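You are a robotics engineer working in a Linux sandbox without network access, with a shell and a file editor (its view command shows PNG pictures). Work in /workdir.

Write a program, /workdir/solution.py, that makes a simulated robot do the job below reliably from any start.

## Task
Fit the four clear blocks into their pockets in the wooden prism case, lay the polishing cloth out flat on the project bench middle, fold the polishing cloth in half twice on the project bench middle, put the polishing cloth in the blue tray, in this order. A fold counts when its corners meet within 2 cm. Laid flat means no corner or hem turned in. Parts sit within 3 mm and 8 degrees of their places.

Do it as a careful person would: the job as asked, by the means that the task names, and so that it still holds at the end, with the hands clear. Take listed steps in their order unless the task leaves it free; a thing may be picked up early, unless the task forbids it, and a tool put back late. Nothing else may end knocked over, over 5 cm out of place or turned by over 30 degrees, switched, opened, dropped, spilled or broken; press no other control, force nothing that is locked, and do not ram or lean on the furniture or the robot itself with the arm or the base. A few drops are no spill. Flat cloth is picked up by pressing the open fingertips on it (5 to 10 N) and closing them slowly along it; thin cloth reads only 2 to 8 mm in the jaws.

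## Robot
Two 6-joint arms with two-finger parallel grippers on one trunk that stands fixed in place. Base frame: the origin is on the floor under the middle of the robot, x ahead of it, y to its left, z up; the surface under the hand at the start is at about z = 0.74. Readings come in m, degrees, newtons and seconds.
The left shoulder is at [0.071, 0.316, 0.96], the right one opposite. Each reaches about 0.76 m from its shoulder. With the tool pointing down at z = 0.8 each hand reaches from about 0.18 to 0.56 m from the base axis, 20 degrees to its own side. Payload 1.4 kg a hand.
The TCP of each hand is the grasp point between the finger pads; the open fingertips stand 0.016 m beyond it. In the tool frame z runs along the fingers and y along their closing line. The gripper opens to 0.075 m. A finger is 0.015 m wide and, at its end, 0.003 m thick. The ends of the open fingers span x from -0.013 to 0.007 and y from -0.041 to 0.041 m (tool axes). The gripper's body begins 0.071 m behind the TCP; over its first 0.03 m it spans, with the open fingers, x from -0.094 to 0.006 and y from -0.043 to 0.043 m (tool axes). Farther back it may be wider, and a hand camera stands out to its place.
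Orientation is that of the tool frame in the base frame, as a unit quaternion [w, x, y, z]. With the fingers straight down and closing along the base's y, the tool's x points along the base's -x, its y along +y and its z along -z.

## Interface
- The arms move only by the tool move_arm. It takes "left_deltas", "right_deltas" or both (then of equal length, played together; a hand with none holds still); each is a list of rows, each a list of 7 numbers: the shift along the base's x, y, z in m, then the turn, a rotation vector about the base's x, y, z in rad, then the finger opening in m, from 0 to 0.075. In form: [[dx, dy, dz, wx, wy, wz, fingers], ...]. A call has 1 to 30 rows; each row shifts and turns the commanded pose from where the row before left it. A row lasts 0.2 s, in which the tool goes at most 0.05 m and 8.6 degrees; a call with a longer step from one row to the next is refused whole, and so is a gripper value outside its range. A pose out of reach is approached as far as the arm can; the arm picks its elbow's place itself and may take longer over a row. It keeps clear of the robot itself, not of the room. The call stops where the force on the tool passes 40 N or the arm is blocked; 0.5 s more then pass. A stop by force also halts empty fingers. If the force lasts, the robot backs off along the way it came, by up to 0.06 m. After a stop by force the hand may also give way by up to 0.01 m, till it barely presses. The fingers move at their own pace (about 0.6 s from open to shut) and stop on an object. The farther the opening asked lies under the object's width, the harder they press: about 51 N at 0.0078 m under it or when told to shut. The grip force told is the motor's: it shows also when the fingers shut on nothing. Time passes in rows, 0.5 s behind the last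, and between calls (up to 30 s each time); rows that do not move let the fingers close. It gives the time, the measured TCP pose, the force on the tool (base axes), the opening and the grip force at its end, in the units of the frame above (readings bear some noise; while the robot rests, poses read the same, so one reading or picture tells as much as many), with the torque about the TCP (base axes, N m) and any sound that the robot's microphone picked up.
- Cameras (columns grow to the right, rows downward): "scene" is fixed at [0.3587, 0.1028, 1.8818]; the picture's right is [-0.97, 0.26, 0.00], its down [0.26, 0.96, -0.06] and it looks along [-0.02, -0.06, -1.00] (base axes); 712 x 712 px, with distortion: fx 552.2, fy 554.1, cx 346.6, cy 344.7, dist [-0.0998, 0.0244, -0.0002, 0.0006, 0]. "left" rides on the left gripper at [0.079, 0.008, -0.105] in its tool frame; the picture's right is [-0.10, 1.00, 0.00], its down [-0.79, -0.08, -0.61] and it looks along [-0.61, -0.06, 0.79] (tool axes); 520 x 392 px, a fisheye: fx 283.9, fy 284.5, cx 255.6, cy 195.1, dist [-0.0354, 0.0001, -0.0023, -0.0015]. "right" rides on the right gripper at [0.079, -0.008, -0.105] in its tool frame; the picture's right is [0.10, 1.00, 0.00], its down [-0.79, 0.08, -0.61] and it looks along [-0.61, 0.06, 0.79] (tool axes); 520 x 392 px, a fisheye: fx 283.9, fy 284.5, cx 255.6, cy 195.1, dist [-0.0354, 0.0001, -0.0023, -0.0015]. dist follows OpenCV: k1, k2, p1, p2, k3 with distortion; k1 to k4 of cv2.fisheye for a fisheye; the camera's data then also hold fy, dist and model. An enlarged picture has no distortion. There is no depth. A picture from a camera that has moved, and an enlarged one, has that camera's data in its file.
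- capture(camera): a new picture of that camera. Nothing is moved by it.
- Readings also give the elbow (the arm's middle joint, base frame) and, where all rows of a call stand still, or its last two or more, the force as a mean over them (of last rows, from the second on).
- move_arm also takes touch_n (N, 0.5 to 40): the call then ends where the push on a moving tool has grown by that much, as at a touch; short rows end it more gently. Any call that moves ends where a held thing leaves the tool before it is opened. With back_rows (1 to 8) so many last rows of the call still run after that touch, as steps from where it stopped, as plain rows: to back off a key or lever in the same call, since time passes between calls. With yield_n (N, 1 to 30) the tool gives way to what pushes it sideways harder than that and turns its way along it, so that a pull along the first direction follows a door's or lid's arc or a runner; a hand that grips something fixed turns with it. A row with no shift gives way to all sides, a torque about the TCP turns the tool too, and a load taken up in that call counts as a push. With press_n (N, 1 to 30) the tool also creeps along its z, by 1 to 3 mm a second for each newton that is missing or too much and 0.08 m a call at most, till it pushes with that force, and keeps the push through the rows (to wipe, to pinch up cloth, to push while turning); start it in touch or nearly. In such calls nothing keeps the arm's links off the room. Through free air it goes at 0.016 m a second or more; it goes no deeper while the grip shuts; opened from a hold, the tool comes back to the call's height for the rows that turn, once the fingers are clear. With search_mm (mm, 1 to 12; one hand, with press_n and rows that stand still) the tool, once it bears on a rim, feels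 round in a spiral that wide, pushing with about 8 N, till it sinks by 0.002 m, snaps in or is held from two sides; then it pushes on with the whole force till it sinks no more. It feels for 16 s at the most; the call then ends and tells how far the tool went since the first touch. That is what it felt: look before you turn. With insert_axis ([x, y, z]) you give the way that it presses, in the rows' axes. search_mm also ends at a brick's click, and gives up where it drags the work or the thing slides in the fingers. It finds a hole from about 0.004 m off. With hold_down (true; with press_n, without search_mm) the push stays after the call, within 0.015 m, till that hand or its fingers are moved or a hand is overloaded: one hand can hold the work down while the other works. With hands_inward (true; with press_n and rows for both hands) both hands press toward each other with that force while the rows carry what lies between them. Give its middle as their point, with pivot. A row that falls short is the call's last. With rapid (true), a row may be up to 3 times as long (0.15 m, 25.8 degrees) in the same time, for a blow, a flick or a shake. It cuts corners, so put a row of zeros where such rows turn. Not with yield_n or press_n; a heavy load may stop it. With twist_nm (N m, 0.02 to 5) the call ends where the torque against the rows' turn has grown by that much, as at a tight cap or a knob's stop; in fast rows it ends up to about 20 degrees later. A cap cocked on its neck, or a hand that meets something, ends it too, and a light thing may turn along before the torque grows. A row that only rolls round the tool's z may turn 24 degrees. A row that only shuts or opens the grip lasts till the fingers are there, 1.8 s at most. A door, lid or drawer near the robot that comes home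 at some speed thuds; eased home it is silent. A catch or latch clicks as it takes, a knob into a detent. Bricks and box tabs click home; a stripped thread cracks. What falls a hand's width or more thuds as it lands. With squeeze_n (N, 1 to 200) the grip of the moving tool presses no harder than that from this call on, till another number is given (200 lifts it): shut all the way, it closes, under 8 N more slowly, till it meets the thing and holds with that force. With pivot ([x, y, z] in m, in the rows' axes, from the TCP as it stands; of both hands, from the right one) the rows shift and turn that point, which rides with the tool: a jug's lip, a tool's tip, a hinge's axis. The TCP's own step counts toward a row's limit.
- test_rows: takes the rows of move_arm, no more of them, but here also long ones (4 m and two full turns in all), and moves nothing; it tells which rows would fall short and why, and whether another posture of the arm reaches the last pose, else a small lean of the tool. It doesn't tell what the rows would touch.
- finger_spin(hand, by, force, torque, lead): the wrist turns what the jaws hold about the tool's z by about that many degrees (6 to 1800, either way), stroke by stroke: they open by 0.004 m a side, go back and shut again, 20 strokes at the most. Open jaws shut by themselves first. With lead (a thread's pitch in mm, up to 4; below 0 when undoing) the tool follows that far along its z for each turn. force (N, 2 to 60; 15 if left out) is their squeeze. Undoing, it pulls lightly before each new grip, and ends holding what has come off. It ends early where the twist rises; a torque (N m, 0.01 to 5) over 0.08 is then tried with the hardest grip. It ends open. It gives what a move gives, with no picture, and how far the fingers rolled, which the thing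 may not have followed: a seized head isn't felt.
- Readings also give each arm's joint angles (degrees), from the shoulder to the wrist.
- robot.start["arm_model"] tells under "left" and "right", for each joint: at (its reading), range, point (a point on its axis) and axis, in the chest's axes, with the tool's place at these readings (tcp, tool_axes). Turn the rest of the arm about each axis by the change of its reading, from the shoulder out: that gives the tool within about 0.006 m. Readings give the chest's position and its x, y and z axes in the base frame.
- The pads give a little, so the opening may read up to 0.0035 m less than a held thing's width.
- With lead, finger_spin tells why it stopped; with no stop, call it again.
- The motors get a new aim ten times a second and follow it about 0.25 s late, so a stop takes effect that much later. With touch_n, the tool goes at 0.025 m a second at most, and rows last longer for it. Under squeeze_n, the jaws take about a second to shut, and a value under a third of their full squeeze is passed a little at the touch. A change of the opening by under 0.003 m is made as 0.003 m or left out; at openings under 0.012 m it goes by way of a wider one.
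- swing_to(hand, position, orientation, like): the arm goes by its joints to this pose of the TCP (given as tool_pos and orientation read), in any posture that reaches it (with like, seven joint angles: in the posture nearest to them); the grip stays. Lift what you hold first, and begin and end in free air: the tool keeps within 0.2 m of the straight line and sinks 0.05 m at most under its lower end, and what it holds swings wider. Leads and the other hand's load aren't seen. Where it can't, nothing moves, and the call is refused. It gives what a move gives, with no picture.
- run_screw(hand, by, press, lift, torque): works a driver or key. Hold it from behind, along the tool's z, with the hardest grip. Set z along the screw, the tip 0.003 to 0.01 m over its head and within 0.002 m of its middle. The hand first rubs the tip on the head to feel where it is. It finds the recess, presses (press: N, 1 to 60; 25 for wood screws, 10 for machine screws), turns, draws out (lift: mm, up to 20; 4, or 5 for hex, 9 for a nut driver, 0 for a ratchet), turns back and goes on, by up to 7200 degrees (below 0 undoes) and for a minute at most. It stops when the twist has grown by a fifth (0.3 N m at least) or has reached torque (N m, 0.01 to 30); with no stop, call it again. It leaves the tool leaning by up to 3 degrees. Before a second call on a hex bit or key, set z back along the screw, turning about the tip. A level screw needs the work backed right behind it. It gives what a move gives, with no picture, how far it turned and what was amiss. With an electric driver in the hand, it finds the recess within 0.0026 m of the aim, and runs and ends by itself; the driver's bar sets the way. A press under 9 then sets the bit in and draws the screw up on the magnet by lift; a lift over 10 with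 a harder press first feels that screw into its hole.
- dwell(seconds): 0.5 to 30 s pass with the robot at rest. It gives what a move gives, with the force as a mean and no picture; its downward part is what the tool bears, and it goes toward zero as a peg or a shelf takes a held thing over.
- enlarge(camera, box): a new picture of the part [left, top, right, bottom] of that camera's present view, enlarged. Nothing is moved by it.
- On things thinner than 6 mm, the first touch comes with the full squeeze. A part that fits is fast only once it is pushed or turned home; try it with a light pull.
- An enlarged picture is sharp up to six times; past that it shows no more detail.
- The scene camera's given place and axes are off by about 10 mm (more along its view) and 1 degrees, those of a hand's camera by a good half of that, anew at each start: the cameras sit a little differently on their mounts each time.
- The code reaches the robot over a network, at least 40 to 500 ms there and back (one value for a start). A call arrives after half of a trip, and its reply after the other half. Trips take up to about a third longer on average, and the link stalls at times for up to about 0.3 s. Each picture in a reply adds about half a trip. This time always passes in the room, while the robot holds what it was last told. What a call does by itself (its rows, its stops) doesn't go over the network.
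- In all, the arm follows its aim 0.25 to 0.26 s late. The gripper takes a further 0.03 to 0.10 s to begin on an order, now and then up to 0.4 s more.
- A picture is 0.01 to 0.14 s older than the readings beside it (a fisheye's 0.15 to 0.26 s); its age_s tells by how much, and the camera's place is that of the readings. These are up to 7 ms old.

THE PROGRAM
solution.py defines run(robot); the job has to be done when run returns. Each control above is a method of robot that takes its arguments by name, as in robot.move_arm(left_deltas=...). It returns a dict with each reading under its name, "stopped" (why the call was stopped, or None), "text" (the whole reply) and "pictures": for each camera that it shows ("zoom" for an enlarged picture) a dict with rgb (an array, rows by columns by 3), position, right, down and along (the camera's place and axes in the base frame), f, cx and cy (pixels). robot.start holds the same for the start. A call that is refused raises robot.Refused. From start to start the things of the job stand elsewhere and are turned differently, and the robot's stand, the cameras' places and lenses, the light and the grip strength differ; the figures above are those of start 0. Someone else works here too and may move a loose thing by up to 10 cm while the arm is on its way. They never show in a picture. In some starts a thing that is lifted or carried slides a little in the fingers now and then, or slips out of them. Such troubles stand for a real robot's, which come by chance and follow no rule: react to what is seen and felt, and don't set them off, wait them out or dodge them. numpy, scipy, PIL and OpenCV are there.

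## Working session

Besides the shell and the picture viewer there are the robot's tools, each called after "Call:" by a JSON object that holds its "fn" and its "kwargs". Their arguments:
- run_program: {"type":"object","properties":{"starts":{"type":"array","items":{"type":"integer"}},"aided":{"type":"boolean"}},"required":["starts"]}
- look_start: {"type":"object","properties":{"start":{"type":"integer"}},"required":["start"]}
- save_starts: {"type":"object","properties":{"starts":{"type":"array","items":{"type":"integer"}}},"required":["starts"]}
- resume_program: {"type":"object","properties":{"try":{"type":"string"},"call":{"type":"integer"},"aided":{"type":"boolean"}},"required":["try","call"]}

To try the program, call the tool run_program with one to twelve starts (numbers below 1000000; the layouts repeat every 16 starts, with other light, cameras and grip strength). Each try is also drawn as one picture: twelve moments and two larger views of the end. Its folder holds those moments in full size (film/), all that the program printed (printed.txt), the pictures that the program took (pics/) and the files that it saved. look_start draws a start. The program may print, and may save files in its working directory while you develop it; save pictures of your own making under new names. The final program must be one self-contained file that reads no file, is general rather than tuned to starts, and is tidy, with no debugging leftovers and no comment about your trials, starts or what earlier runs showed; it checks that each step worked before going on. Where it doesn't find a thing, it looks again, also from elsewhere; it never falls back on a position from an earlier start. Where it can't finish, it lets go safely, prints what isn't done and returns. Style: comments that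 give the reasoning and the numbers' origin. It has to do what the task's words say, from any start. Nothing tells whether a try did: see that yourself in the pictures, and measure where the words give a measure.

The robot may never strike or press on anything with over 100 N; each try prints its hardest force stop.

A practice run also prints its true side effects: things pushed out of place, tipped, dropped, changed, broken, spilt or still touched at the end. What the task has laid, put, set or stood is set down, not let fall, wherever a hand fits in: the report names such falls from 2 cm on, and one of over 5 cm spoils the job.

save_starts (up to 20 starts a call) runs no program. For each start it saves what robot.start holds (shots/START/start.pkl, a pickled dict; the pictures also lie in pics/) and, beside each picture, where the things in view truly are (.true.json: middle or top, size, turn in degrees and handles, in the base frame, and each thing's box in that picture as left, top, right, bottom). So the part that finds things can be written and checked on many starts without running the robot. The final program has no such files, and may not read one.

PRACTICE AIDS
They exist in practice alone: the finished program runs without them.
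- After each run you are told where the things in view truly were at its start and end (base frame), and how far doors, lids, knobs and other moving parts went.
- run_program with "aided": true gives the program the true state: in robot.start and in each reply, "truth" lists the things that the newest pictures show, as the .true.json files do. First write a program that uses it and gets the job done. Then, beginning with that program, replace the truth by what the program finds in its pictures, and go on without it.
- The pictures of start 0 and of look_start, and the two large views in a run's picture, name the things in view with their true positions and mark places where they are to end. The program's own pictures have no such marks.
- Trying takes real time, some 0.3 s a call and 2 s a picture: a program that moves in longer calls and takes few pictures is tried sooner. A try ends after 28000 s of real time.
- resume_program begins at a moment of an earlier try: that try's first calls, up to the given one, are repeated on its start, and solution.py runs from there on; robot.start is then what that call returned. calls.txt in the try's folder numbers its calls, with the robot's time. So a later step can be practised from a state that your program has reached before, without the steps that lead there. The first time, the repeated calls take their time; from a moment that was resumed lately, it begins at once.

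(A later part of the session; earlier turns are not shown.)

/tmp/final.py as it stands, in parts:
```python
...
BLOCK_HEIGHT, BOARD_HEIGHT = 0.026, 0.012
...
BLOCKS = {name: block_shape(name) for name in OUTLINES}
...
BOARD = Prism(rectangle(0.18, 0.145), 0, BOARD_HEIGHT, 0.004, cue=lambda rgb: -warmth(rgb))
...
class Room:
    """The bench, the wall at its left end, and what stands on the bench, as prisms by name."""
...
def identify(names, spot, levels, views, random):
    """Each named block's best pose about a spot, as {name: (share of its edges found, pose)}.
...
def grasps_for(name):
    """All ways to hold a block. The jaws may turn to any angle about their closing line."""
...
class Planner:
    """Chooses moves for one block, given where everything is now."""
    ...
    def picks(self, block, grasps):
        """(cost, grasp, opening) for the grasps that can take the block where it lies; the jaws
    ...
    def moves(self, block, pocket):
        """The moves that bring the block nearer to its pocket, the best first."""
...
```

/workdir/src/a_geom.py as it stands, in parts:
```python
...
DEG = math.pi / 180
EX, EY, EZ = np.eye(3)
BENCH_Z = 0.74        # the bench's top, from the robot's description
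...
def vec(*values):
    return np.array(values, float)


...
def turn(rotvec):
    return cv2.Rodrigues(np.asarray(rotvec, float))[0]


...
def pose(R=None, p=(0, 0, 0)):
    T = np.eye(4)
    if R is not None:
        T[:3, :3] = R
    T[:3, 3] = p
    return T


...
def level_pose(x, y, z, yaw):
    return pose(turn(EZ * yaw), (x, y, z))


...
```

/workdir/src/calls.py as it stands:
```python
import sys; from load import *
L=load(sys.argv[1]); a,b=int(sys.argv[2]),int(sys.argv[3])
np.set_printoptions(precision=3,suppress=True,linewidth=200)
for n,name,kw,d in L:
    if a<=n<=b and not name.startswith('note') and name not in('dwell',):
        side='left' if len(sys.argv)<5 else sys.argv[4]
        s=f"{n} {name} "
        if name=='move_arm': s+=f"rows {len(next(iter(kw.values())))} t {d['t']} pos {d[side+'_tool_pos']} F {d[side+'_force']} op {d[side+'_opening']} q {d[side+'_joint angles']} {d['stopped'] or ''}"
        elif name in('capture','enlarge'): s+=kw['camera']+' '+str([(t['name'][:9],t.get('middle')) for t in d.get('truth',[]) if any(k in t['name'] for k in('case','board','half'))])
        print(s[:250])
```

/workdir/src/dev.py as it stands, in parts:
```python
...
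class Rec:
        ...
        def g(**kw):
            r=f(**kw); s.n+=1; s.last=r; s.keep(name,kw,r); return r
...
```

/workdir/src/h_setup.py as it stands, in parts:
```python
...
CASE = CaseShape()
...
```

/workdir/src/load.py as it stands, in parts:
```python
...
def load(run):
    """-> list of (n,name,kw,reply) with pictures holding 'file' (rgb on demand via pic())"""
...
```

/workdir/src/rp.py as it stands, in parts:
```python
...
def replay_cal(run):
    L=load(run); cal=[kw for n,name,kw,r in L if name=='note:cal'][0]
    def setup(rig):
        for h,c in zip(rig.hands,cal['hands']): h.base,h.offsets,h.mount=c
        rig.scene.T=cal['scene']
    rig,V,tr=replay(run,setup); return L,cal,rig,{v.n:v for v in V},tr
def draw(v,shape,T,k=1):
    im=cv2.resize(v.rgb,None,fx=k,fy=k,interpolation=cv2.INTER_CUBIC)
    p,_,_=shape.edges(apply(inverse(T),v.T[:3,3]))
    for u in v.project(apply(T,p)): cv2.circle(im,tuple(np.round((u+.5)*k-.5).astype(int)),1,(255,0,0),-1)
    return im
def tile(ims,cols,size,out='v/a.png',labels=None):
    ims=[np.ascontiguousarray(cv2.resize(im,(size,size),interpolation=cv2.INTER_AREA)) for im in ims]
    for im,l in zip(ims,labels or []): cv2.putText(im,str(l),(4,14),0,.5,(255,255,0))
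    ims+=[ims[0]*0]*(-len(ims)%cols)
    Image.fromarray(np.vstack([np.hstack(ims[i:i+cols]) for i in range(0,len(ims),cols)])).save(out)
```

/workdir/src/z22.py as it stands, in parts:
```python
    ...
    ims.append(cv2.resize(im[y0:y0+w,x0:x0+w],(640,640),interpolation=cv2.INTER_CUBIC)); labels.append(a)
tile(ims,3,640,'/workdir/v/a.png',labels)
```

```bash
cd /workdir; cat > src/mont.py <<'EOF'
import sys,cv2,numpy as np
fs=sys.argv[3:]; cols=int(sys.argv[1]); S=int(sys.argv[2]); ims=[]
for f in fs:
    im=cv2.imread(f); k=S/max(im.shape[:2]); im=cv2.resize(im,None,fx=k,fy=k,interpolation=cv2.INTER_AREA); c=np.zeros((S,S,3),np.uint8); c[:im.shape[0],:im.shape[1]]=im[:S,:S]
    cv2.putText(c,f.split('/')[-3][-7:]+' '+f.split('/')[-1],(4,14),0,.5,(0,255,255)); ims.append(c)
while len(ims)%cols: ims.append(np.zeros((S,S,3),np.uint8))
cv2.imwrite('/workdir/v/a.png',np.vstack([np.hstack(ims[i:i+cols]) for i in range(0,len(ims),cols)]))
EOF
P=runs/069_start18/pics; python3 src/mont.py 3 520 $P/236_zoom.png $P/248_zoom.png $P/252_zoom.png $P/256_zoom.png $P/260_zoom.png $P/267_zoom.png; cd src; python3 - <<'EOF'
from load import *
L=load('/workdir/runs/069_start18')
for n,name,kw,d in L:
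    if 195<=n<=232 and name in('enlarge','capture'):
        print(n,[(t['name'],t.get('middle') or t.get('top') , t.get('turn')) for t in d.get('truth',[]) if 'triang' in t['name'] or 'case' in t['name']])
print([t for t in d.get('truth',[])][:1])
for n,name,kw,d in L:
    if n==220 or n==221 or n==222:
        for t in d.get('truth',[]): print(t)
EOF
```

```text
195 [('wooden prism case', None, None), ('triangular prism', None, None)]
202 [('wooden prism case', None, None), ('triangular prism', None, None)]
204 [('wooden prism case', None, None), ('triangular prism', None, None)]
213 [('wooden prism case', None, None), ('triangular prism', None, None)]
216 [('wooden prism case', None, None), ('triangular prism', None, None)]
219 [('wooden prism case', None, None), ('triangular prism', None, None)]
220 [('wooden prism case', None, None), ('triangular prism', None, None)]
224 [('wooden prism case', None, None), ('triangular prism', None, None)]
227 [('wooden prism case', None, None), ('triangular prism', None, None)]
231 [('wooden prism case', None, None), ('triangular prism', None, None)]
[{'name': 'wooden prism case', 'centre': [0.514, 0.659, 0.75], 'size': [0.176, 0.146, 0.021], 'yaw': -106.0, 'tilt': 0, 'foot_top_z': [0.74, 0.761]}]
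{'name': 'wooden prism case', 'centre': [0.514, 0.659, 0.75], 'size': [0.176, 0.146, 0.021], 'yaw': -106.0, 'tilt': 0, 'foot_top_z': [0.74, 0.761]}
{'name': 'triangular prism', 'centre': [0.556, 0.685, 0.772], 'size': [0.052, 0.045, 0.026], 'yaw': -106.0, 'tilt': 0, 'foot_top_z': [0.759, 0.785]}
{'name': 'half-round block', 'centre': [0.539, 0.608, 0.761], 'size': [0.056, 0.028, 0.026], 'yaw': -105.0, 'tilt': 0, 'foot_top_z': [0.748, 0.774]}
{'name': 'oblong block', 'centre': [0.491, 0.709, 0.761], 'size': [0.056, 0.028, 0.026], 'yaw': -107.0, 'tilt': 0, 'foot_top_z': [0.748, 0.774]}
{'name': 'round block', 'centre': [0.47, 0.628, 0.761], 'size': [0.038, 0.038, 0.026], 'yaw': 99.0, 'tilt': 0, 'foot_top_z': [0.748, 0.774]}
{'name': 'polishing cloth', 'centre': [0.396, 0.213, 0.764], 'corners': [[0.428, 0.06, 0.741], [0.442, 0.329, 0.745], [0.373, 0.324, 0.756], [0.385, 0.068, 0.741]], 'top_z': 0.815, 'own_corners': [[0.385, 0.33, 0.741], [0.427, 0.251, 0.741], [0.385, 0.068, 0.741], [0.361, 0.266, 0.776]], 'lies_open': 0.17}
{'name': 'project bench middle', 'top': [0.44, 0.258, 0.74], 'size': [0.44, 0.44], 'yaw': -90.0}
{'name': 'cloth tray', 'top': [0.411, -0.144, 0.744], 'size': [0.254, 0.254], 'yaw': -91.0}
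{'name': 'blue tray', 'centre': [0.411, -0.144, 0.752], 'size': [0.26, 0.26, 0.025], 'yaw': -91.0, 'tilt': 0, 'foot_top_z': [0.74, 0.765]}
{'name': 'wooden prism case', 'centre': [0.514, 0.659, 0.75], 'size': [0.176, 0.146, 0.021], 'yaw': -106.0, 'tilt': 0, 'foot_top_z': [0.74, 0.761]}
{'name': 'triangular prism', 'centre': [0.556, 0.685, 0.772], 'size': [0.052, 0.045, 0.026], 'yaw': -106.0, 'tilt': 0, 'foot_top_z': [0.759, 0.785]}
{'name': 'half-round block', 'centre': [0.539, 0.608, 0.761], 'size': [0.056, 0.028, 0.026], 'yaw': -105.0, 'tilt': 0, 'foot_top_z': [0.748, 0.774]}
{'name': 'oblong block', 'centre': [0.491, 0.709, 0.761], 'size': [0.056, 0.028, 0.026], 'yaw': -107.0, 'tilt': 0, 'foot_top_z': [0.748, 0.774]}
{'name': 'round block', 'centre': [0.47, 0.628, 0.761], 'size': [0.038, 0.038, 0.026], 'yaw': 99.0, 'tilt': 0, 'foot_top_z': [0.748, 0.774]}
{'name': 'polishing cloth', 'centre': [0.396, 0.213, 0.764], 'corners': [[0.428, 0.06, 0.741], [0.442, 0.329, 0.745], [0.373, 0.324, 0.756], [0.385, 0.068, 0.741]], 'top_z': 0.815, 'own_corners': [[0.385, 0.33, 0.741], [0.427, 0.251, 0.741], [0.385, 0.068, 0.741], [0.361, 0.266, 0.776]], 'lies_open': 0.17}
{'name': 'project bench middle', 'top': [0.44, 0.258, 0.74], 'size': [0.44, 0.44], 'yaw': -90.0}
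{'name': 'cloth tray', 'top': [0.411, -0.144, 0.744], 'size': [0.254, 0.254], 'yaw': -91.0}
{'name': 'blue tray', 'centre': [0.411, -0.144, 0.752], 'size': [0.26, 0.26, 0.025], 'yaw': -91.0, 'tilt': 0, 'foot_top_z': [0.74, 0.765]}
{'name': 'prism board', 'centre': [0.303, 0.538, 0.746], 'size': [0.18, 0.145, 0.012], 'yaw': -83.0, 'tilt': 0, 'foot_top_z': [0.74, 0.752]}
{'name': 'wooden prism case', 'centre': [0.514, 0.659, 0.75], 'size': [0.176, 0.146, 0.021], 'yaw': -106.0, 'tilt': 0, 'foot_top_z': [0.74, 0.761]}
{'name': 'triangular prism', 'centre': [0.556, 0.685, 0.772], 'size': [0.052, 0.045, 0.026], 'yaw': -106.0, 'tilt': 0, 'foot_top_z': [0.759, 0.785]}
{'name': 'half-round block', 'centre': [0.539, 0.608, 0.761], 'size': [0.056, 0.028, 0.026], 'yaw': -105.0, 'tilt': 0, 'foot_top_z': [0.748, 0.774]}
{'name': 'oblong block', 'centre': [0.491, 0.709, 0.761], 'size': [0.056, 0.028, 0.026], 'yaw': -107.0, 'tilt': 0, 'foot_top_z': [0.748, 0.774]}
{'name': 'round block', 'centre': [0.47, 0.628, 0.761], 'size': [0.038, 0.038, 0.026], 'yaw': 99.0, 'tilt': 0, 'foot_top_z': [0.748, 0.774]}
{'name': 'polishing cloth', 'centre': [0.396, 0.213, 0.764], 'corners': [[0.428, 0.06, 0.741], [0.442, 0.329, 0.745], [0.373, 0.324, 0.756], [0.385, 0.068, 0.741]], 'top_z': 0.815, 'own_corners': [[0.385, 0.33, 0.741], [0.427, 0.251, 0.741], [0.385, 0.068, 0.741], [0.361, 0.266, 0.776]], 'lies_open': 0.17}
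{'name': 'project bench middle', 'top': [0.44, 0.258, 0.74], 'size': [0.44, 0.44], 'yaw': -90.0}
{'name': 'cloth tray', 'top': [0.411, -0.144, 0.744], 'size': [0.254, 0.254], 'yaw': -91.0}
{'name': 'blue t-shirt', 'centre': [0.739, 0.736, 0.775], 'corners': [[0.71, 0.636, 0.746], [0.841, 0.672, 0.747], [0.777, 0.821, 0.75], [0.63, 0.804, 0.744]], 'top_z': 0.868, 'own_corners': [[0.658, 0.74, 0.742], [0.734, 0.758, 0.741], [0.755, 0.637, 0.741], [0.678, 0.809, 0.743]], 'lies_open': 0.17, 'neck': [0.831, 0.683, 0.742]}
{'name': 'prism board', 'centre': [0.303, 0.538, 0.746], 'size': [0.18, 0.145, 0.012], 'yaw': -83.0, 'tilt': 0, 'foot_top_z': [0.74, 0.752]}
```

View /workdir/v/a.png

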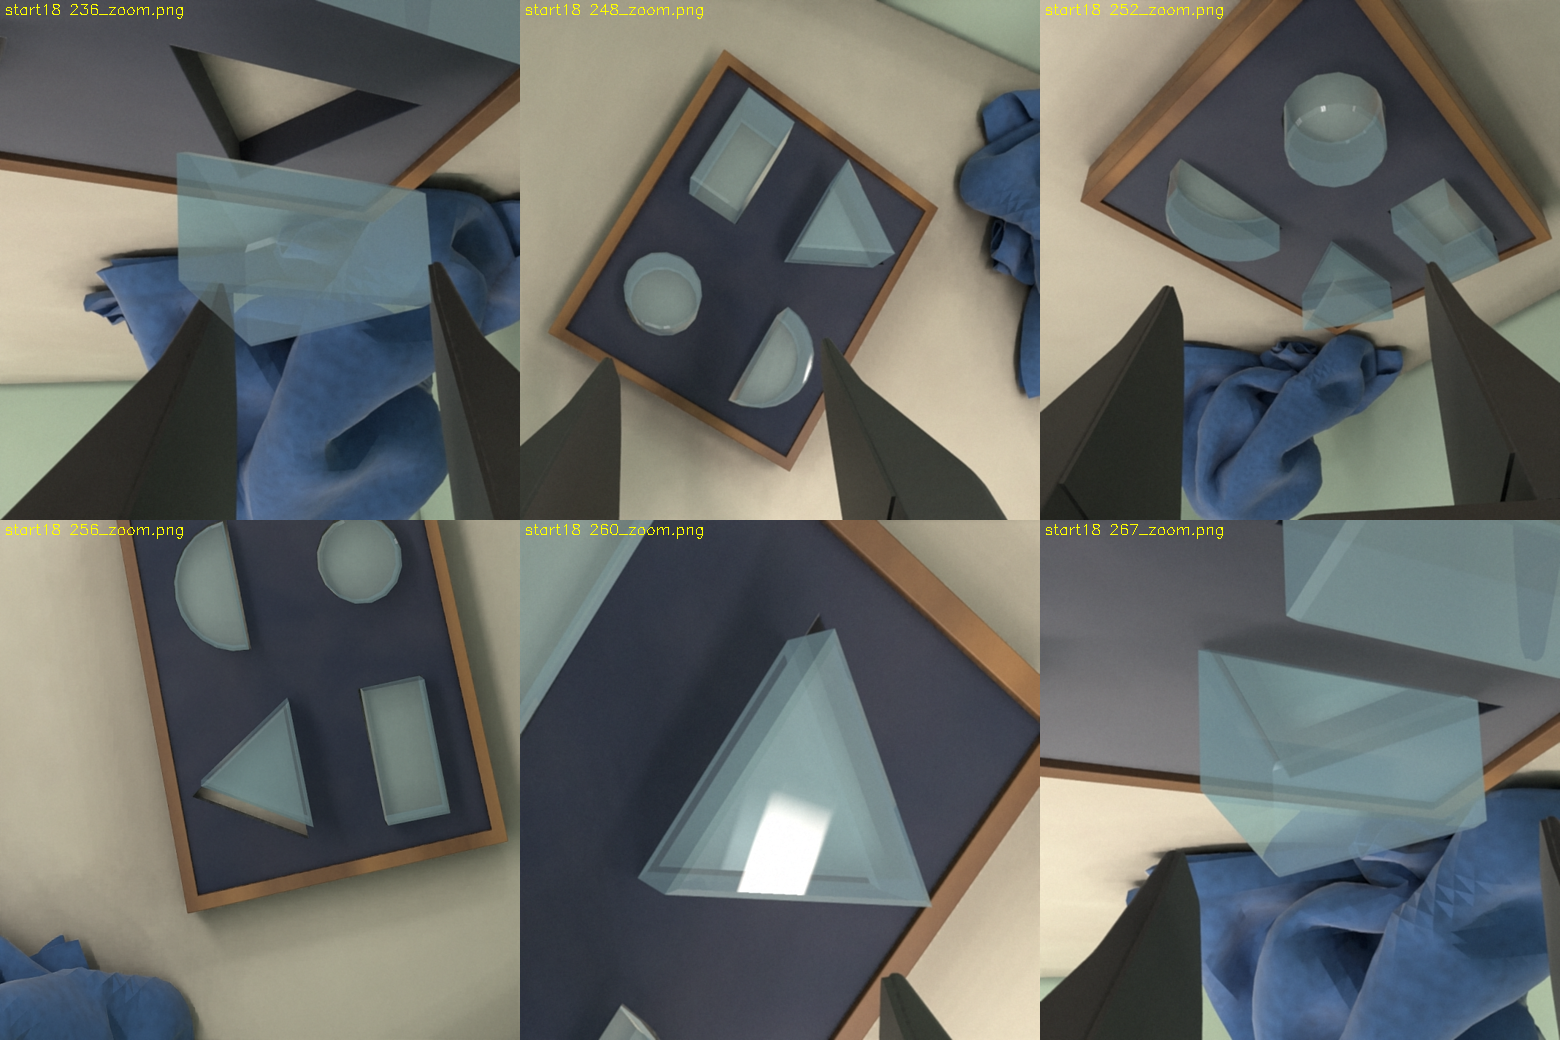

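```bash
cd /workdir/src; python3 calls.py /workdir/runs/069_start18 196 212; cat b_motion.py
```

```text
196 move_arm rows 4 t 393.8 pos [0.3079, 0.545, 0.8001] F [0.3, -0.3, 1.7] op 0.0606 q [-39.7, 13.7, 0.0, 145.2, -18.9, 104.5, 15.8] 
197 move_arm rows 4 t 395.2 pos [0.3109, 0.5507, 0.7874] F [-0.4, -1.3, 0.0] op 0.0606 q [-40.1, 17.7, 0.0, 144.7, -22.8, 104.4, 15.6] 
198 move_arm rows 3 t 396.6 pos [0.3113, 0.551, 0.7872] F [-1.4, -1.1, 0.5] op 0.0435 q [-40.1, 17.8, 0.0, 144.6, -22.9, 104.4, 15.6] 
199 move_arm rows 17 t 400.6 pos [0.4577, 0.6555, 0.8195] F [-1.0, -1.7, -0.3] op 0.0435 q [-43.0, 41.7, 0.0, 91.5, 7.6, 83.7, -9.1] 
200 move_arm rows 16 t 404.6 pos [0.5536, 0.7105, 0.8189] F [-3.4, -2.4, 0.4] op 0.0435 q [-42.8, 72.7, 0.0, 33.0, 35.5, 72.5, -22.2] 
202 enlarge left [('wooden pr', None), ('half-roun', None), ('prism boa', None)]
204 capture left [('wooden pr', None), ('half-roun', None), ('prism boa', None)]
205 move_arm rows 4 t 409.7 pos [0.5555, 0.7098, 0.8052] F [1.0, 0.7, -0.4] op 0.0435 q [-42.7, 67.2, 0.0, 49.4, 20.3, 72.0, -22.9] 
206 move_arm rows 3 t 410.9 pos [0.5618, 0.7124, 0.8033] F [-2.5, -0.8, -0.1] op 0.0435 q [-42.5, 69.0, 0.0, 46.6, 20.6, 72.0, -22.7] 
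207 move_arm rows 12 t 413.9 pos [0.5491, 0.7078, 0.789] F [1.0, 0.3, 0.9] op 0.0435 q [-42.8, 65.9, 0.0, 56.3, 14.1, 72.6, -22.7] 
208 move_arm rows 6 t 415.7 pos [0.5495, 0.7102, 0.7853] F [-2.0, -2.4, 3.0] op 0.0435 q [-43.0, 74.4, 0.0, 36.8, 31.0, 72.4, -22.4] 
209 move_arm rows 2 t 417.4 pos [0.5506, 0.7094, 0.7868] F [0.7, 0.1, 0.4] op 0.0444 q [-43.0, 74.3, 0.0, 36.8, 31.0, 72.2, -22.5] 
210 move_arm rows 5 t 419.0 pos [0.5418, 0.7007, 0.8043] F [2.9, 2.8, -0.4] op 0.0444 q [-42.9, 68.3, 0.0, 44.5, 30.1, 72.2, -22.6] 
211 move_arm rows 19 t 423.5 pos [0.5006, 0.5884, 0.8466] F [2.9, 1.3, -1.0] op 0.0744 q [-18.4, 54.6, 0.0, 69.9, 43.2, 126.6, -89.1] 


# ---------------------------------------------------------------------------
# Moving the arms
# ---------------------------------------------------------------------------

class Trouble(Exception):
    """A step that cannot be finished."""


# Where the camera sits on the left tool, from the robot's description.
CAMERA_AXES = np.array([[-0.0975, 0.9952, 0.0], [-0.7869, -0.0771, -0.6122], [-0.6093, -0.0597, 0.7907]])
CAMERA_MOUNT = pose(Rotation.from_matrix(CAMERA_AXES.T).as_matrix(), (0.0793, 0.0077, -0.1046))
# Measured on this kind of arm, joint by joint: friction leaves the motor this far short of its
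# command, and the gears' play leaves the link this far short of the motor.
STICKING = vec(0.22, 0.8, 0.48, 0.35, 0.34, 0.35) * DEG
GEAR_PLAY = vec(0.145, 0.055, 0.0, 0.0, 0.07, 0.03) * DEG
LAG = STICKING + GEAR_PLAY
STIFFNESS = vec(80, 80, 80, 10, 10, 10)     # N m for each rad that a joint is held off its command


class Hand:
    """One arm. `at` is where its tool truly is, `aim` where it was last sent. Each joint's command
    runs ahead of the aim by `lead`, in the way that the joint moves, to make up for its lag."""

    def __init__(self, side, reply):
        self.side = side
        self.sign = 1 if side == "left" else -1
        self.shoulder = JOINT_POINTS[0] * vec(1, self.sign, 1)
        self.mount = CAMERA_MOUNT if side == "left" else MIRROR @ CAMERA_MOUNT @ np.diag([-1.0, 1, 1, 1])
        self.drawn_mount = self.mount
        self.lens = View(reply["pictures"][side])
        self.base = np.eye(4)       # how the arm as a whole is out of place, and each joint's zero
        self.offsets = np.zeros(6)
        self.gear_side = np.zeros(6)
        self.lead = np.zeros(6)
        self.motors = None
        self.grip = OPEN
        self.read(reply)
        self.command = self.aim = self.reading

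    def read(self, reply):
        w, x, y, z = reply[self.side + "_orientation"]
        self.reading = pose(Rotation.from_quat([x, y, z, w]).as_matrix(), reply[self.side + "_tool_pos"])
        self.opening = reply[self.side + "_opening"]
        self.squeeze = reply[self.side + "_grasp_force"]
        self.force = np.array(reply.get(self.side + "_mean force", reply[self.side + "_force"]), float)  #dev
        motors = joints_for(self.side, self.reading)
        if self.motors is not None:
            self.gear_side = np.clip(self.gear_side + (motors - self.motors) / (0.13 * DEG), -1, 1)
        self.motors = motors

    @property
    def links(self):
        """The joint angles, but for the offsets that calibration finds."""
        return self.motors - GEAR_PLAY * self.gear_side

    @property
    def at(self):
        return self.pose_at(self.links)

    def pose_at(self, q):
        return self.base @ forward(self.side, q + self.offsets)

    def joints(self, T):
        return joints_for(self.side, inverse(self.base) @ T) - self.offsets

    def own_view(self, picture):
        """A picture just taken by this hand's camera, with the fingers and their rail masked."""
        view = View(picture)
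        view.T, view.links = self.at @ self.mount, self.links
        view.blind = np.zeros(view.rgb.shape[:2], np.uint8)
        rail = np.array([[x, y, -0.056] for x in (0.006, -0.03) for y in np.linspace(-0.065, 0.065, 7)])
        for part in fingers_at(self.opening) + [np.r_[rail, rail - 0.05 * EZ]]:
            padded = (part[:, None] + 0.0012 * np.r_[np.eye(3), -np.eye(3)]).reshape(-1, 3)
            pixels = np.clip(view.project(apply(self.at, padded)), -2e4, 2e4)
            cv2.fillConvexPoly(view.blind, cv2.convexHull(np.round(pixels).astype(np.int32)), 1)
        view.blind[ndimage.binary_dilation(view.rgb.max(2) == 0, iterations=3)] = 1      # the lens's black corners
        return view

    def reaches(self, *poses, margin=2 * DEG):
        return all(spare(q) >= margin and self_clearance(q) > 0 for q in map(self.joints, poses))

    def bulk(self, T):
        """The hand and forearm at T, as the middles and radii of balls that cover them."""
        frames = link_frames(self.joints(T))
        elbow, wrist, palm = (apply(frames[i], JOINT_POINTS[i + 1]) * vec(1, self.sign, 1) for i in (1, 2, 3))
        return (np.r_[apply(T, HAND_OUTLINE), np.linspace(elbow, wrist, 6), [palm]],
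                np.r_[np.full(len(HAND_OUTLINE), 0.008), np.full(7, 0.05)])

    def pressing(self, T, newtons):
        """The aim at which fingertips that rest on the bench at T press straight down, without sliding."""
        q = self.joints(T)
        heights = vec(*(apply(self.pose_at(q + 1e-4 * e), TIP * EZ)[2] for e in [*np.eye(6), 0]))
        return self.pose_at(q - newtons * (heights[:6] - heights[6]) / 1e-4 / STIFFNESS)

    def next_command(self, T):
        """Takes T as the new aim. A joint's lead changes sides within about 0.15 degrees of travel."""
        q = self.joints(T)
        travel = q - self.joints(self.aim)
        limit = np.maximum(LAG, np.abs(self.lead) - np.abs(travel) / 4)
        self.lead = np.clip(self.lead + travel * LAG / (0.075 * DEG), -limit, limit)
        self.aim = T
        return forward(self.side, np.clip(q + self.lead, JOINT_LOW, JOINT_HIGH))


def space_between(first, second):
    return (cdist(first[0], second[0]) - first[1][:, None] - second[1]).min()


def between(A, B, share):
    return nudged(A, gap(A, B) * share)


def rows_needed(A, B, speed):
    """Rows last 0.2 s and may hold 0.05 m and 8.6 degrees; some of that is left for the lead."""
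    step = gap(A, B)
    return max(1, math.ceil(max(np.linalg.norm(step[:3]) / min(0.2 * speed, 0.04),
                                np.linalg.norm(step[3:]) / (7 * DEG)) - 1e-6))


def line(A, B, speed=0.2, rows=None):
    rows = rows or rows_needed(A, B, speed)
    return [between(A, B, (i + 1) / rows) for i in range(rows)]


def sweep(hand, A, B, speed=0.2):
    """A way from A to B that turns the wrist as the joints allow. The TCP swings round the shoulder;
    where that leaves the reach it follows the joints' own arc, but never goes lower."""
    qa, qb = hand.joints(A), hand.joints(B)
    shoulder = hand.shoulder * vec(1, 1, 0)
    a, b = (vec(np.linalg.norm(p[:2]), heading(p), p[2]) for p in (A[:3, 3] - shoulder, B[:3, 3] - shoulder))
    rows = rows_needed(A, B, speed)
    while True:
        shares = np.arange(1, rows + 1)[:, None] / rows
        arc = [hand.pose_at(q) for q in qa + (qb - qa) * shares]
        way = [pose(T[:3, :3], shoulder + along(azimuth) * radius + EZ * z)
               for T, (radius, azimuth, z) in zip(arc, a + (b - a) * shares)]
        if min(spare(hand.joints(T)) for T in way) < min(DEG, spare(qa), spare(qb)) - 1e-6:
            way = [raised(T, max(0, S[2, 3] - T[2, 3])) for T, S in zip(arc, way)]
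        if all(rows_needed(P, Q, speed) == 1 for P, Q in zip([A] + way, way)) or rows > 150:
            return way
        rows += 1 + rows // 8


def unhurried(hand, start, way):
    """The way with more rows where a joint would turn over 5 degrees in one, as near full stretch.
    The motors follow late, each by itself, and the tool would dip."""
    rows = []
    for A, B in zip([start] + way, way):
        rows += line(A, B, rows=int(np.abs(hand.joints(B) - hand.joints(A))[:4].max() / (5 * DEG)) + 1)
    return rows


def eased(start, way):
    """The way with its last row drawn out over three, so that the arm does not swing past."""
    before = way[-2] if len(way) > 1 else start
    return way[:-1] + [between(before, way[-1], share) for share in (0.62, 0.9, 1.0)]


class Rig:
    """The robot, moved and seen in true base coordinates as far as they are known."""

    def __init__(self, robot):
        self.robot = robot
        self.left, self.right = Hand("left", robot.start), Hand("right", robot.start)
        self.hands = (self.left, self.right)
        self.scene = View(robot.start["pictures"]["scene"])

    def note(self, reply):
        for hand in self.hands:
            hand.read(reply)
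        return reply

    def play(self, ways, grips=None, **options):
        """Moves hands through lists of true poses, one a row. `grips` gives a hand one opening,
        or one for each row. Returns why the move was stopped, or None."""
        count = max(len(way) for way in ways.values())
        grips = {hand: np.clip(np.broadcast_to((grips or {}).get(hand, hand.grip), count), 0, OPEN) for hand in ways}
        done = 0
        while done < count:
            deltas, passed = {hand.side + "_deltas": [] for hand in ways}, {hand: [] for hand in ways}
            for i in range(done, done + math.ceil((count - done) / math.ceil((count - done) / 30))):
                for hand, way in ways.items():
                    step = gap(hand.command, hand.next_command(way[min(i, len(way) - 1)]))
                    step /= max(1, np.linalg.norm(step[:3]) / 0.0495, np.linalg.norm(step[3:]) / (8.5 * DEG))
                    hand.command, hand.grip = nudged(hand.command, step), float(grips[hand][i])
                    deltas[hand.side + "_deltas"].append([float(v) for v in step] + [hand.grip])
                    passed[hand].append((hand.command, hand.aim, hand.lead, hand.grip))
                done = i + 1
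            reply = self.note(self.robot.move_arm(**deltas, **options))
            short = re.search(r"(left|right) hand out of reach.*?row (\d+)", reply["text"])
            if reply["stopped"] or short:
                for hand in ways:
                    if short:       # the row that fell short was the call's last
                        hand.command, hand.aim, hand.lead, hand.grip = passed[hand][int(short[2]) - 1]
                    if not short or short[1] == hand.side:
                        hand.command, hand.aim, hand.lead = hand.reading, hand.at, np.zeros(6)
                return reply["stopped"] or "out of reach"
        return None

    def move(self, hand, *poses, speed=0.2, grip=None, **options):
        """Straight moves through the poses."""
        way = []
        for T in poses:
            way += line(way[-1] if way else hand.aim, T, speed)
        return self.play({hand: eased(hand.aim, way)}, None if grip is None else {hand: grip}, **options)

    def home_in(self, hand, *poses, speed=0.06):
        """Moves through poses that lie along one way. While the joints keep their directions they keep
        their errors too, so what is missed at each pose is allowed for at the next. Gives that miss."""
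        miss = np.zeros(3)
        for T in poses:
            if self.move(hand, shifted(T, -miss), speed=speed):
                break
            miss = np.clip(gap(hand.aim, hand.at)[:3], -0.004, 0.004)
        return miss

    def set_grip(self, hand, opening, rows=1, **options):
        return self.play({hand: [hand.aim] * rows}, {hand: np.linspace(hand.grip, opening, rows + 1)[1:]}, **options)

    def look(self, hand=None, points=None):
        """A new picture by a hand's camera, or by the scene camera; enlarged round any points given."""
        if hand is None:
            view = View(self.picture("scene", self.scene, self.scene.T, points))
            view.T = self.scene.T
            return view
        # A soft arm swings on after a move, and a picture is older than its readings. So the arm rests first.
        self.note(self.robot.dwell(seconds=1.0))
        return hand.own_view(self.picture(hand.side, hand.lens, hand.at @ hand.mount, points))

    def picture(self, camera, lens, place, points):
        if points is None:
            return self.robot.capture(camera=camera)["pictures"][camera]
        pixels = lens.pixels_of(apply(inverse(place), points))
        low, high = pixels.min(0), pixels.max(0)
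        half = np.clip((high - low).max() / 2, lens.size[0] / 14, lens.size[1] / 2 - 1)     # sharp up to six times
        middle = np.clip((low + high) / 2, half, lens.size - 1 - half)
        box = [int(round(v)) for v in np.r_[middle - half, middle + half]]
        return self.robot.enlarge(camera=camera, box=box)["pictures"]["zoom"]
```

```bash
cd /workdir/src; python3 - <<'EOF'
from load import *
L=load('/workdir/runs/069_start18')
for n,name,kw,d in L:
    if n in(209,210) and name=='move_arm': print([r[6] for r in kw['left_deltas']], [l for l in d['text'].split('\n') if 'reach' in l])
L=load('/workdir/runs/069_start26')
for n,name,kw,d in L:
    if 121<=n<=135 and name in('enlarge','capture'):
        print(n,[t for t in d.get('truth',[]) if 'oblong' in t['name'] or 'case' in t['name']])
EOF
python3 calls.py /workdir/runs/069_start26 120 126 | cut -c1-260;  python3 calls.py /workdir/runs/069_start26 158 162 | cut -c1-260; python3 calls.py /workdir/runs/069_start26 179 182 | cut -c1-260; ls ../runs/069_start26/pics | grep png | sed -n 38,60p | tr '\n' ' '
```

```text
[0.044, 0.052] ['left hand out of reach, approached as far as the arm can: row 1 (row 1: the arm is stretched; short by 0.0 m and 3.0 degrees)']
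[0.044, 0.044, 0.044, 0.044, 0.044] []
126 [{'name': 'wooden prism case', 'centre': [0.568, 0.445, 0.75], 'size': [0.176, 0.146, 0.021], 'yaw': -100.0, 'tilt': 0, 'foot_top_z': [0.74, 0.761]}, {'name': 'oblong block', 'centre': [0.539, 0.494, 0.766], 'size': [0.056, 0.028, 0.026], 'yaw': -102.0, 'tilt': 38, 'foot_top_z': [0.747, 0.785]}]
127 [{'name': 'wooden prism case', 'centre': [0.568, 0.445, 0.75], 'size': [0.176, 0.146, 0.021], 'yaw': -100.0, 'tilt': 0, 'foot_top_z': [0.74, 0.761]}, {'name': 'oblong block', 'centre': [0.539, 0.494, 0.766], 'size': [0.056, 0.028, 0.026], 'yaw': -102.0, 'tilt': 38, 'foot_top_z': [0.747, 0.785]}]
130 [{'name': 'wooden prism case', 'centre': [0.568, 0.445, 0.75], 'size': [0.176, 0.146, 0.021], 'yaw': -100.0, 'tilt': 0, 'foot_top_z': [0.74, 0.761]}, {'name': 'oblong block', 'centre': [0.539, 0.494, 0.766], 'size': [0.056, 0.028, 0.026], 'yaw': -102.0, 'tilt': 38, 'foot_top_z': [0.747, 0.785]}]
133 [{'name': 'wooden prism case', 'centre': [0.568, 0.445, 0.75], 'size': [0.176, 0.146, 0.021], 'yaw': -100.0, 'tilt': 0, 'foot_top_z': [0.74, 0.761]}, {'name': 'oblong block', 'centre': [0.539, 0.494, 0.766], 'size': [0.056, 0.028, 0.026], 'yaw': -102.0, 'tilt': 38, 'foot_top_z': [0.747, 0.785]}]
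120 move_arm rows 4 t 275.7 pos [0.4398, 0.5423, 0.7778] F [-0.5, 0.5, 0.9] op 0.046 q [-37.2, 60.1, 0.0, 61.1, 60.8, 87.8, 43.9] 
121 move_arm rows 3 t 277.5 pos [0.4388, 0.5415, 0.7746] F [-0.8, 0.5, 1.2] op 0.0273 q [-37.2, 60.1, 0.0, 61.9, 60.1, 88.0, 44.0] 
122 move_arm rows 11 t 280.6 pos [0.5385, 0.4881, 0.8141] F [-1.2, 0.0, 0.4] op 0.0179 q [-20.4, 61.4, 0.0, 48.6, 61.9, 105.9, 57.9] stopped in row 11 (left hand): the held thing left the tool; the commanded pose is now the measured one
123 move_arm rows 2 t 281.9 pos [0.5379, 0.4889, 0.8141] F [-1.0, -0.6, -0.3] op 0.0347 q [-20.5, 61.4, 0.0, 48.6, 61.9, 105.9, 57.9] 
124 move_arm rows 6 t 284.0 pos [0.5377, 0.4876, 0.8836] F [-3.8, -0.8, -0.1] op 0.0347 q [-20.4, 63.0, 0.0, 29.6, 79.4, 105.9, 57.9] 
125 move_arm rows 25 t 289.9 pos [0.1262, 0.0937, 0.9847] F [0.2, -1.1, 0.1] op 0.0347 q [72.2, -2.5, 0.0, 105.9, 76.6, 89.2, -2.8] 
126 capture scene [('wooden pr', None), ('half-roun', None)]
158 move_arm rows 4 t 363.8 pos [0.2678, 0.4737, 0.7617] F [-0.9, 0.1, 0.3] op 0.0718 q [-26.2, 46.1, 0.0, 104.2, 51.8, 104.7, -31.2] 
159 move_arm rows 3 t 365.6 pos [0.2679, 0.4739, 0.7617] F [-1.5, -0.6, 0.2] op 0.0538 q [-26.2, 46.2, 0.0, 104.1, 51.8, 104.7, -31.2] 
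160 move_arm rows 23 t 371.1 pos [0.3635, 0.4859, 0.7744] F [1.1, -0.7, 0.4] op 0.0538 q [-37.1, 22.9, 0.0, 133.8, -4.8, 70.2, -31.7] 
161 move_arm rows 2 t 373.0 pos [0.3634, 0.486, 0.7744] F [-0.6, 0.6, -0.3] op 0.0628 q [-37.1, 22.9, 0.0, 133.8, -4.8, 70.2, -31.7] 
162 move_arm rows 7 t 375.3 pos [0.3686, 0.4847, 0.8785] F [-0.6, 0.7, -0.6] op 0.0628 q [-36.4, 6.9, 0.0, 124.6, 19.4, 70.3, -31.2] 
179 move_arm rows 3 t 410.3 pos [0.3506, 0.4867, 0.7828] F [-0.1, -0.4, 1.3] op 0.0265 q [-42.0, 42.9, 0.0, 95.7, 50.6, 82.0, 48.6] 
180 move_arm rows 17 t 412.9 pos [0.3846, 0.4817, 0.8187] F [-0.8, -0.7, -0.2] op 0.0191 q [-34.7, 45.1, 0.0, 81.4, 61.1, 85.0, 28.6] stopped in row 8 (left hand): the held thing left the tool; the commanded pose is now the measured one
181 move_arm rows 2 t 414.1 pos [0.3841, 0.4826, 0.819] F [0.5, 0.3, 0.0] op 0.0347 q [-34.9, 45.0, 0.0, 81.4, 61.0, 84.9, 28.6] 
182 move_arm rows 7 t 416.4 pos [0.382, 0.4807, 0.9192] F [0.0, -0.7, -0.8] op 0.0347 q [-34.9, 38.6, 0.0, 68.8, 80.0, 84.9, 28.6] 
101_zoom.png 104_zoom.png 109_zoom.png 112_zoom.png 116_zoom.png 119_zoom.png 125_zoom.png 132_zoom.png 134_left.png 146_zoom.png 155_scene.png 156_zoom.png 159_zoom.png 163_zoom.png 167_zoom.png 175_zoom.png 177_left.png 189_zoom.png 198_scene.png 199_zoom.png 200_zoom.png 203_zoom.png 206_zoom.png 
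```

```bash
cd /workdir; P=runs/069_start26/pics; python3 src/mont.py 3 480 $P/156_zoom.png $P/159_zoom.png $P/163_zoom.png runs/069_start16/pics/208_zoom.png runs/069_start16/film/08_400s.png runs/069_start16/film/07_335s.png
```

```text
(no output)
```

View /workdir/v/a.png

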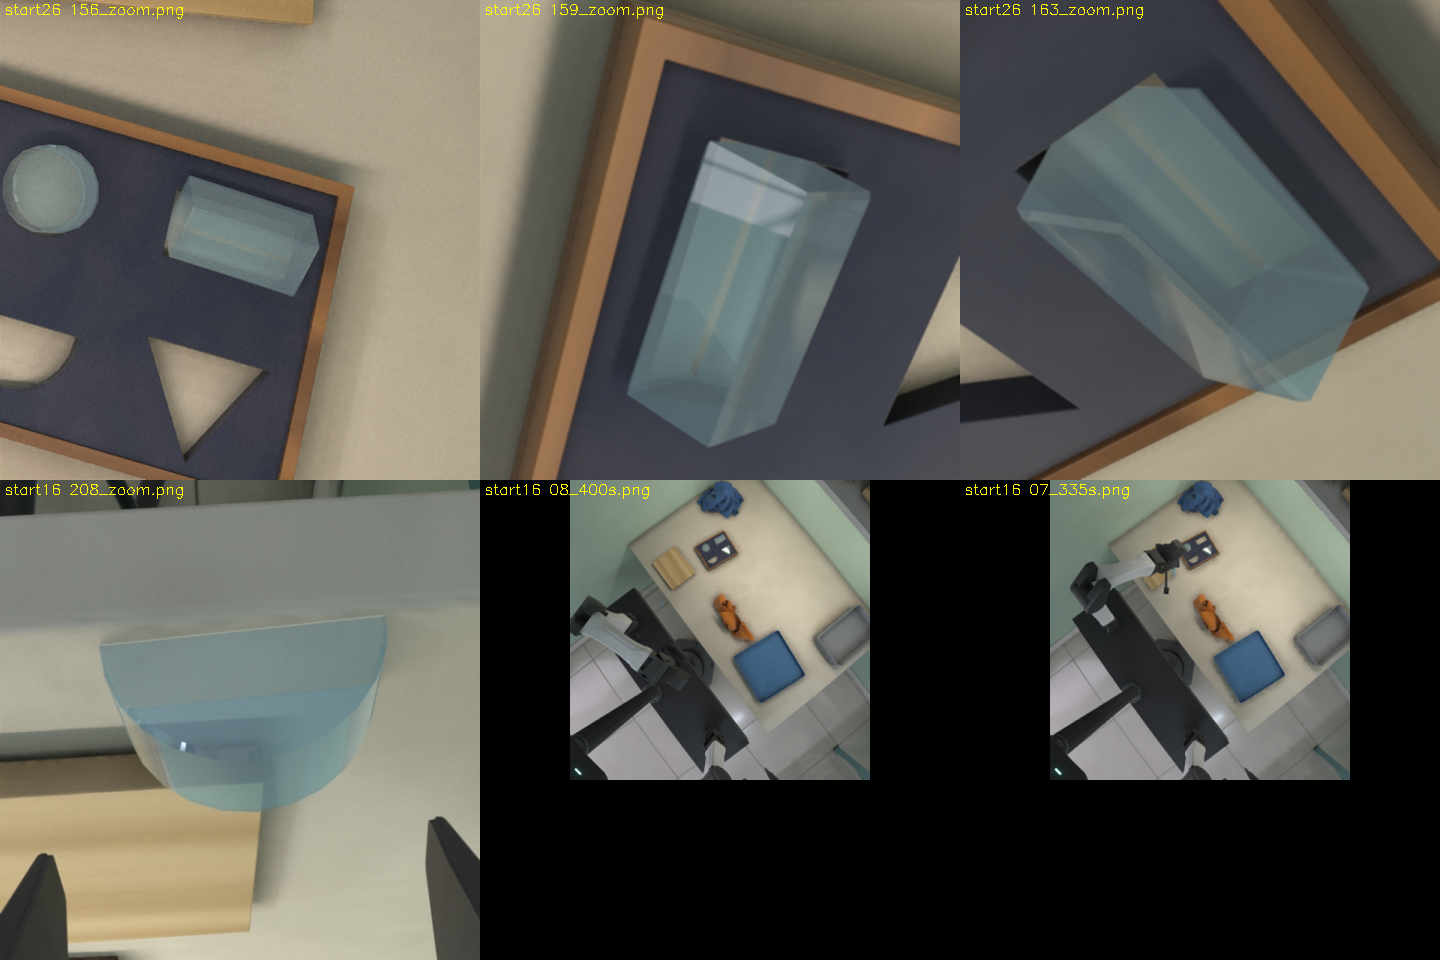

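```bash
cd /workdir/src; cat rp.py; cat z41.py | head -40
```

```text
import sys,json,time,glob; sys.path.insert(0,'/workdir/src'); from load import *
for f in sorted(glob.glob('/workdir/src/[a-z]_*.py'))+['/workdir/src/dev.py']: exec(compile(open(f).read(),f,'exec'))
class Fake: pass
def replay(run,setup=None):
    L=load(run); rb=Fake(); st=dict(L[0][3]); st['pictures']={c:pic(p) for c,p in st['pictures'].items()}; rb.start=st
    rig=Rig(rb); out=[]; truth={t['name']:t for t in st.get('truth',[])}; what=None
    if setup: setup(rig)
    for n,name,kw,r in L[1:]:
        if name=='note:target': what=kw['what']
        if 'left_tool_pos' in r: rig.note(r)
        truth.update({t['name']:t for t in r.get('truth',[])})
        if name in('capture','enlarge'):
            p=pic(list(r['pictures'].values())[0]); h={'left':rig.left,'right':rig.right}.get(kw['camera'])
            v=h.own_view(p) if h else View(p)
            if not h: v.T=rig.scene.T
            v.what=what; what=None; v.n=n; v.hand=h; v.truth=dict(truth); v.file=p['file']; out.append(v)
    return rig,out,truth
def tpose(t): return level_pose(*t['centre'][:2],BENCH_Z,t['yaw']*DEG)
NAMES={'triangle':'triangular prism','half-round':'half-round block','oblong':'oblong block','round':'round block'}
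def replay6(s):
    C=pickle.load(open('/workdir/v/cal6.pkl','rb'))[s]
    def setup(rig):
        for h,c in zip(rig.hands,C[0]): h.base,h.offsets,h.mount=c
        rig.scene.T=C[1]
    return replay(f'/workdir/runs/006_start{s}',setup)+(C,)
def replay_cal(run):
    L=load(run); cal=[kw for n,name,kw,r in L if name=='note:cal'][0]
    def setup(rig):
        for h,c in zip(rig.hands,cal['hands']): h.base,h.offsets,h.mount=c
        rig.scene.T=cal['scene']
    rig,V,tr=replay(run,setup); return L,cal,rig,{v.n:v for v in V},tr
def draw(v,shape,T,k=1):
    im=cv2.resize(v.rgb,None,fx=k,fy=k,interpolation=cv2.INTER_CUBIC)
    p,_,_=shape.edges(apply(inverse(T),v.T[:3,3]))
    for u in v.project(apply(T,p)): cv2.circle(im,tuple(np.round((u+.5)*k-.5).astype(int)),1,(255,0,0),-1)
    return im
def tile(ims,cols,size,out='v/a.png',labels=None):
    ims=[np.ascontiguousarray(cv2.resize(im,(size,size),interpolation=cv2.INTER_AREA)) for im in ims]
    for im,l in zip(ims,labels or []): cv2.putText(im,str(l),(4,14),0,.5,(255,255,0))
    ims+=[ims[0]*0]*(-len(ims)%cols)
    Image.fromarray(np.vstack([np.hstack(ims[i:i+cols]) for i in range(0,len(ims),cols)])).save(out)
# plan views of cloth at given calls, contrast enhanced, with true corners: z41.py RUN:n ...
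import sys,cv2; from load import *
exec(''.join(open(f).read() for f in ('a_geom.py','b_motion.py','c_fit.py')))
tiles=[]; cache={}
for a in sys.argv[1:]:
    run,n=a.split(':'); n=int(n)
    if run not in cache: cache[run]=load('../runs/'+run)
    L=cache[run]; cal=[kw for m,name,kw,r in L if name=='note:cal'][-1]
    s=[s for s in shots(L) if s[0]<=n and s[1]=='scene'][-1]
    v=View(pic(s[2])); v.T=np.array(cal['scene']); C=np.array(s[4]['polishing cloth']['own_corners'])
    def red(rgb): return np.log((rgb[...,0]+8)/(rgb[...,1]+8))
    P=Plan(v,(0.1,-0.5),(0.8,0.6),0.002,0.745); m=(red(P.rgb)>0.33)&P.seen; c=np.median(P.xy[m],0)
    h=float(os.environ.get('H',0.14)); P=Plan(v,c-h,c+h,h*2/480,0.745); g=P.rgb[...,0].astype(float); m=red(P.rgb)>0.33
    g=np.log(cv2.GaussianBlur(g,(0,0),1.0)+5); g=np.clip(128+(g-np.median(g[m]))*500,0,255).astype(np.uint8)
    im=np.dstack([g]*3); im[~m]=(im[~m]*0.3+np.array([0,40,90])).astype(np.uint8)
    for i,p in enumerate(C):
        u=((p[:2]-P.low)/P.step).astype(int); cv2.circle(im,(int(u[0]),int(u[1])),2,(255,0,0),-1); cv2.putText(im,str(i),(int(u[0])+4,int(u[1])),0,0.4,(255,255,0))
    cv2.putText(im,a,(2,12),0,0.45,(255,255,255)); tiles.append(cv2.resize(im,(480,480)))
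k=int(os.environ.get('COLS',3))
while len(tiles)%k: tiles.append(tiles[0]*0)
Image.fromarray(np.vstack([np.hstack(tiles[i:i+k]) for i in range(0,len(tiles),k)])).save('../v/a.png')
```

```bash
cd /workdir/src; cat > z80.py <<'EOF'
from rp import *
def log(*a): pass
L,cal,rig,V,tr=replay_cal('/workdir/runs/069_start26')
room=Room(cal['front'],cal['left']); 
room.things['case']=(CASE.box,level_pose(0.568,0.445,BENCH_Z,-100.3*DEG)); room.things['board']=(BOARD,level_pose(0.3728,0.4417,BENCH_Z,90*DEG))
pocket=lambda n: room.things['case'][1]@pose(None,(*CASE.POCKETS[n],CASE.FLOOR+BLOCK_HEIGHT/2))
room.things['round']=(BLOCKS['round'],pocket('round'))
views=[V[127],V[130],V[133]]
for seed in range(3):
    r=identify(['oblong'],vec(0.5441,0.4975,0.76),(CASE.FLOOR,CASE.FOAM),views,np.random.default_rng(seed))['oblong']
    T=r[1]; print(round(r[0],2),T[:3,3],T[:3,:3].round(2).tolist())
    P=Planner(room,rig.left,'oblong'); pk=P.picks(T,grasps_for('oblong')); print(len(pk),[(round(c,1),g.width,g.seats) for c,g,o in pk[:5]], len(P.moves(T,pocket('oblong'))))
tile([draw(v,BLOCKS['oblong'],T,2) for v in views],3,480,'/workdir/v/a.png')
for s in (1,-1):
  T=pose(turn(EZ*-102*DEG)@turn(EX*s*38*DEG),(0.539,0.494,0.766))
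  P=Planner(room,rig.left,'oblong'); pk=P.picks(T,grasps_for('oblong')); print(s,len(pk),[(round(c,1),g.width,g.seats) for c,g,o in pk[:5]], [(round(m.cost,1),m.seats) for m in P.moves(T,pocket('oblong'))[:3]])
EOF
time python3 z80.py
```

```text
0.64 [0.5452 0.4965 0.7661] [[0.21, -0.75, 0.62], [0.98, 0.17, -0.13], [-0.01, 0.63, 0.77]]
0 [] 0
0.62 [0.5451 0.4965 0.7662] [[0.22, -0.75, 0.62], [0.98, 0.18, -0.13], [-0.01, 0.63, 0.77]]
0 [] 0
0.62 [0.5451 0.4965 0.7662] [[0.21, -0.75, 0.62], [0.98, 0.17, -0.13], [-0.01, 0.63, 0.77]]
0 [] 0
1 8 [(np.float64(0.3), 0.056, True), (np.float64(0.5), 0.056, True), (np.float64(0.8), 0.056, True), (np.float64(1.0), 0.056, True), (np.float64(1.1), 0.056, True)] [(np.float64(4.3), True)]
-1 1 [(np.float64(1.2), 0.056, True)] [(np.float64(4.7), True), (np.float64(5.1), False), (np.float64(5.3), False)]
real	0m15.976s
user	0m15.418s
sys	0m0.732s
```

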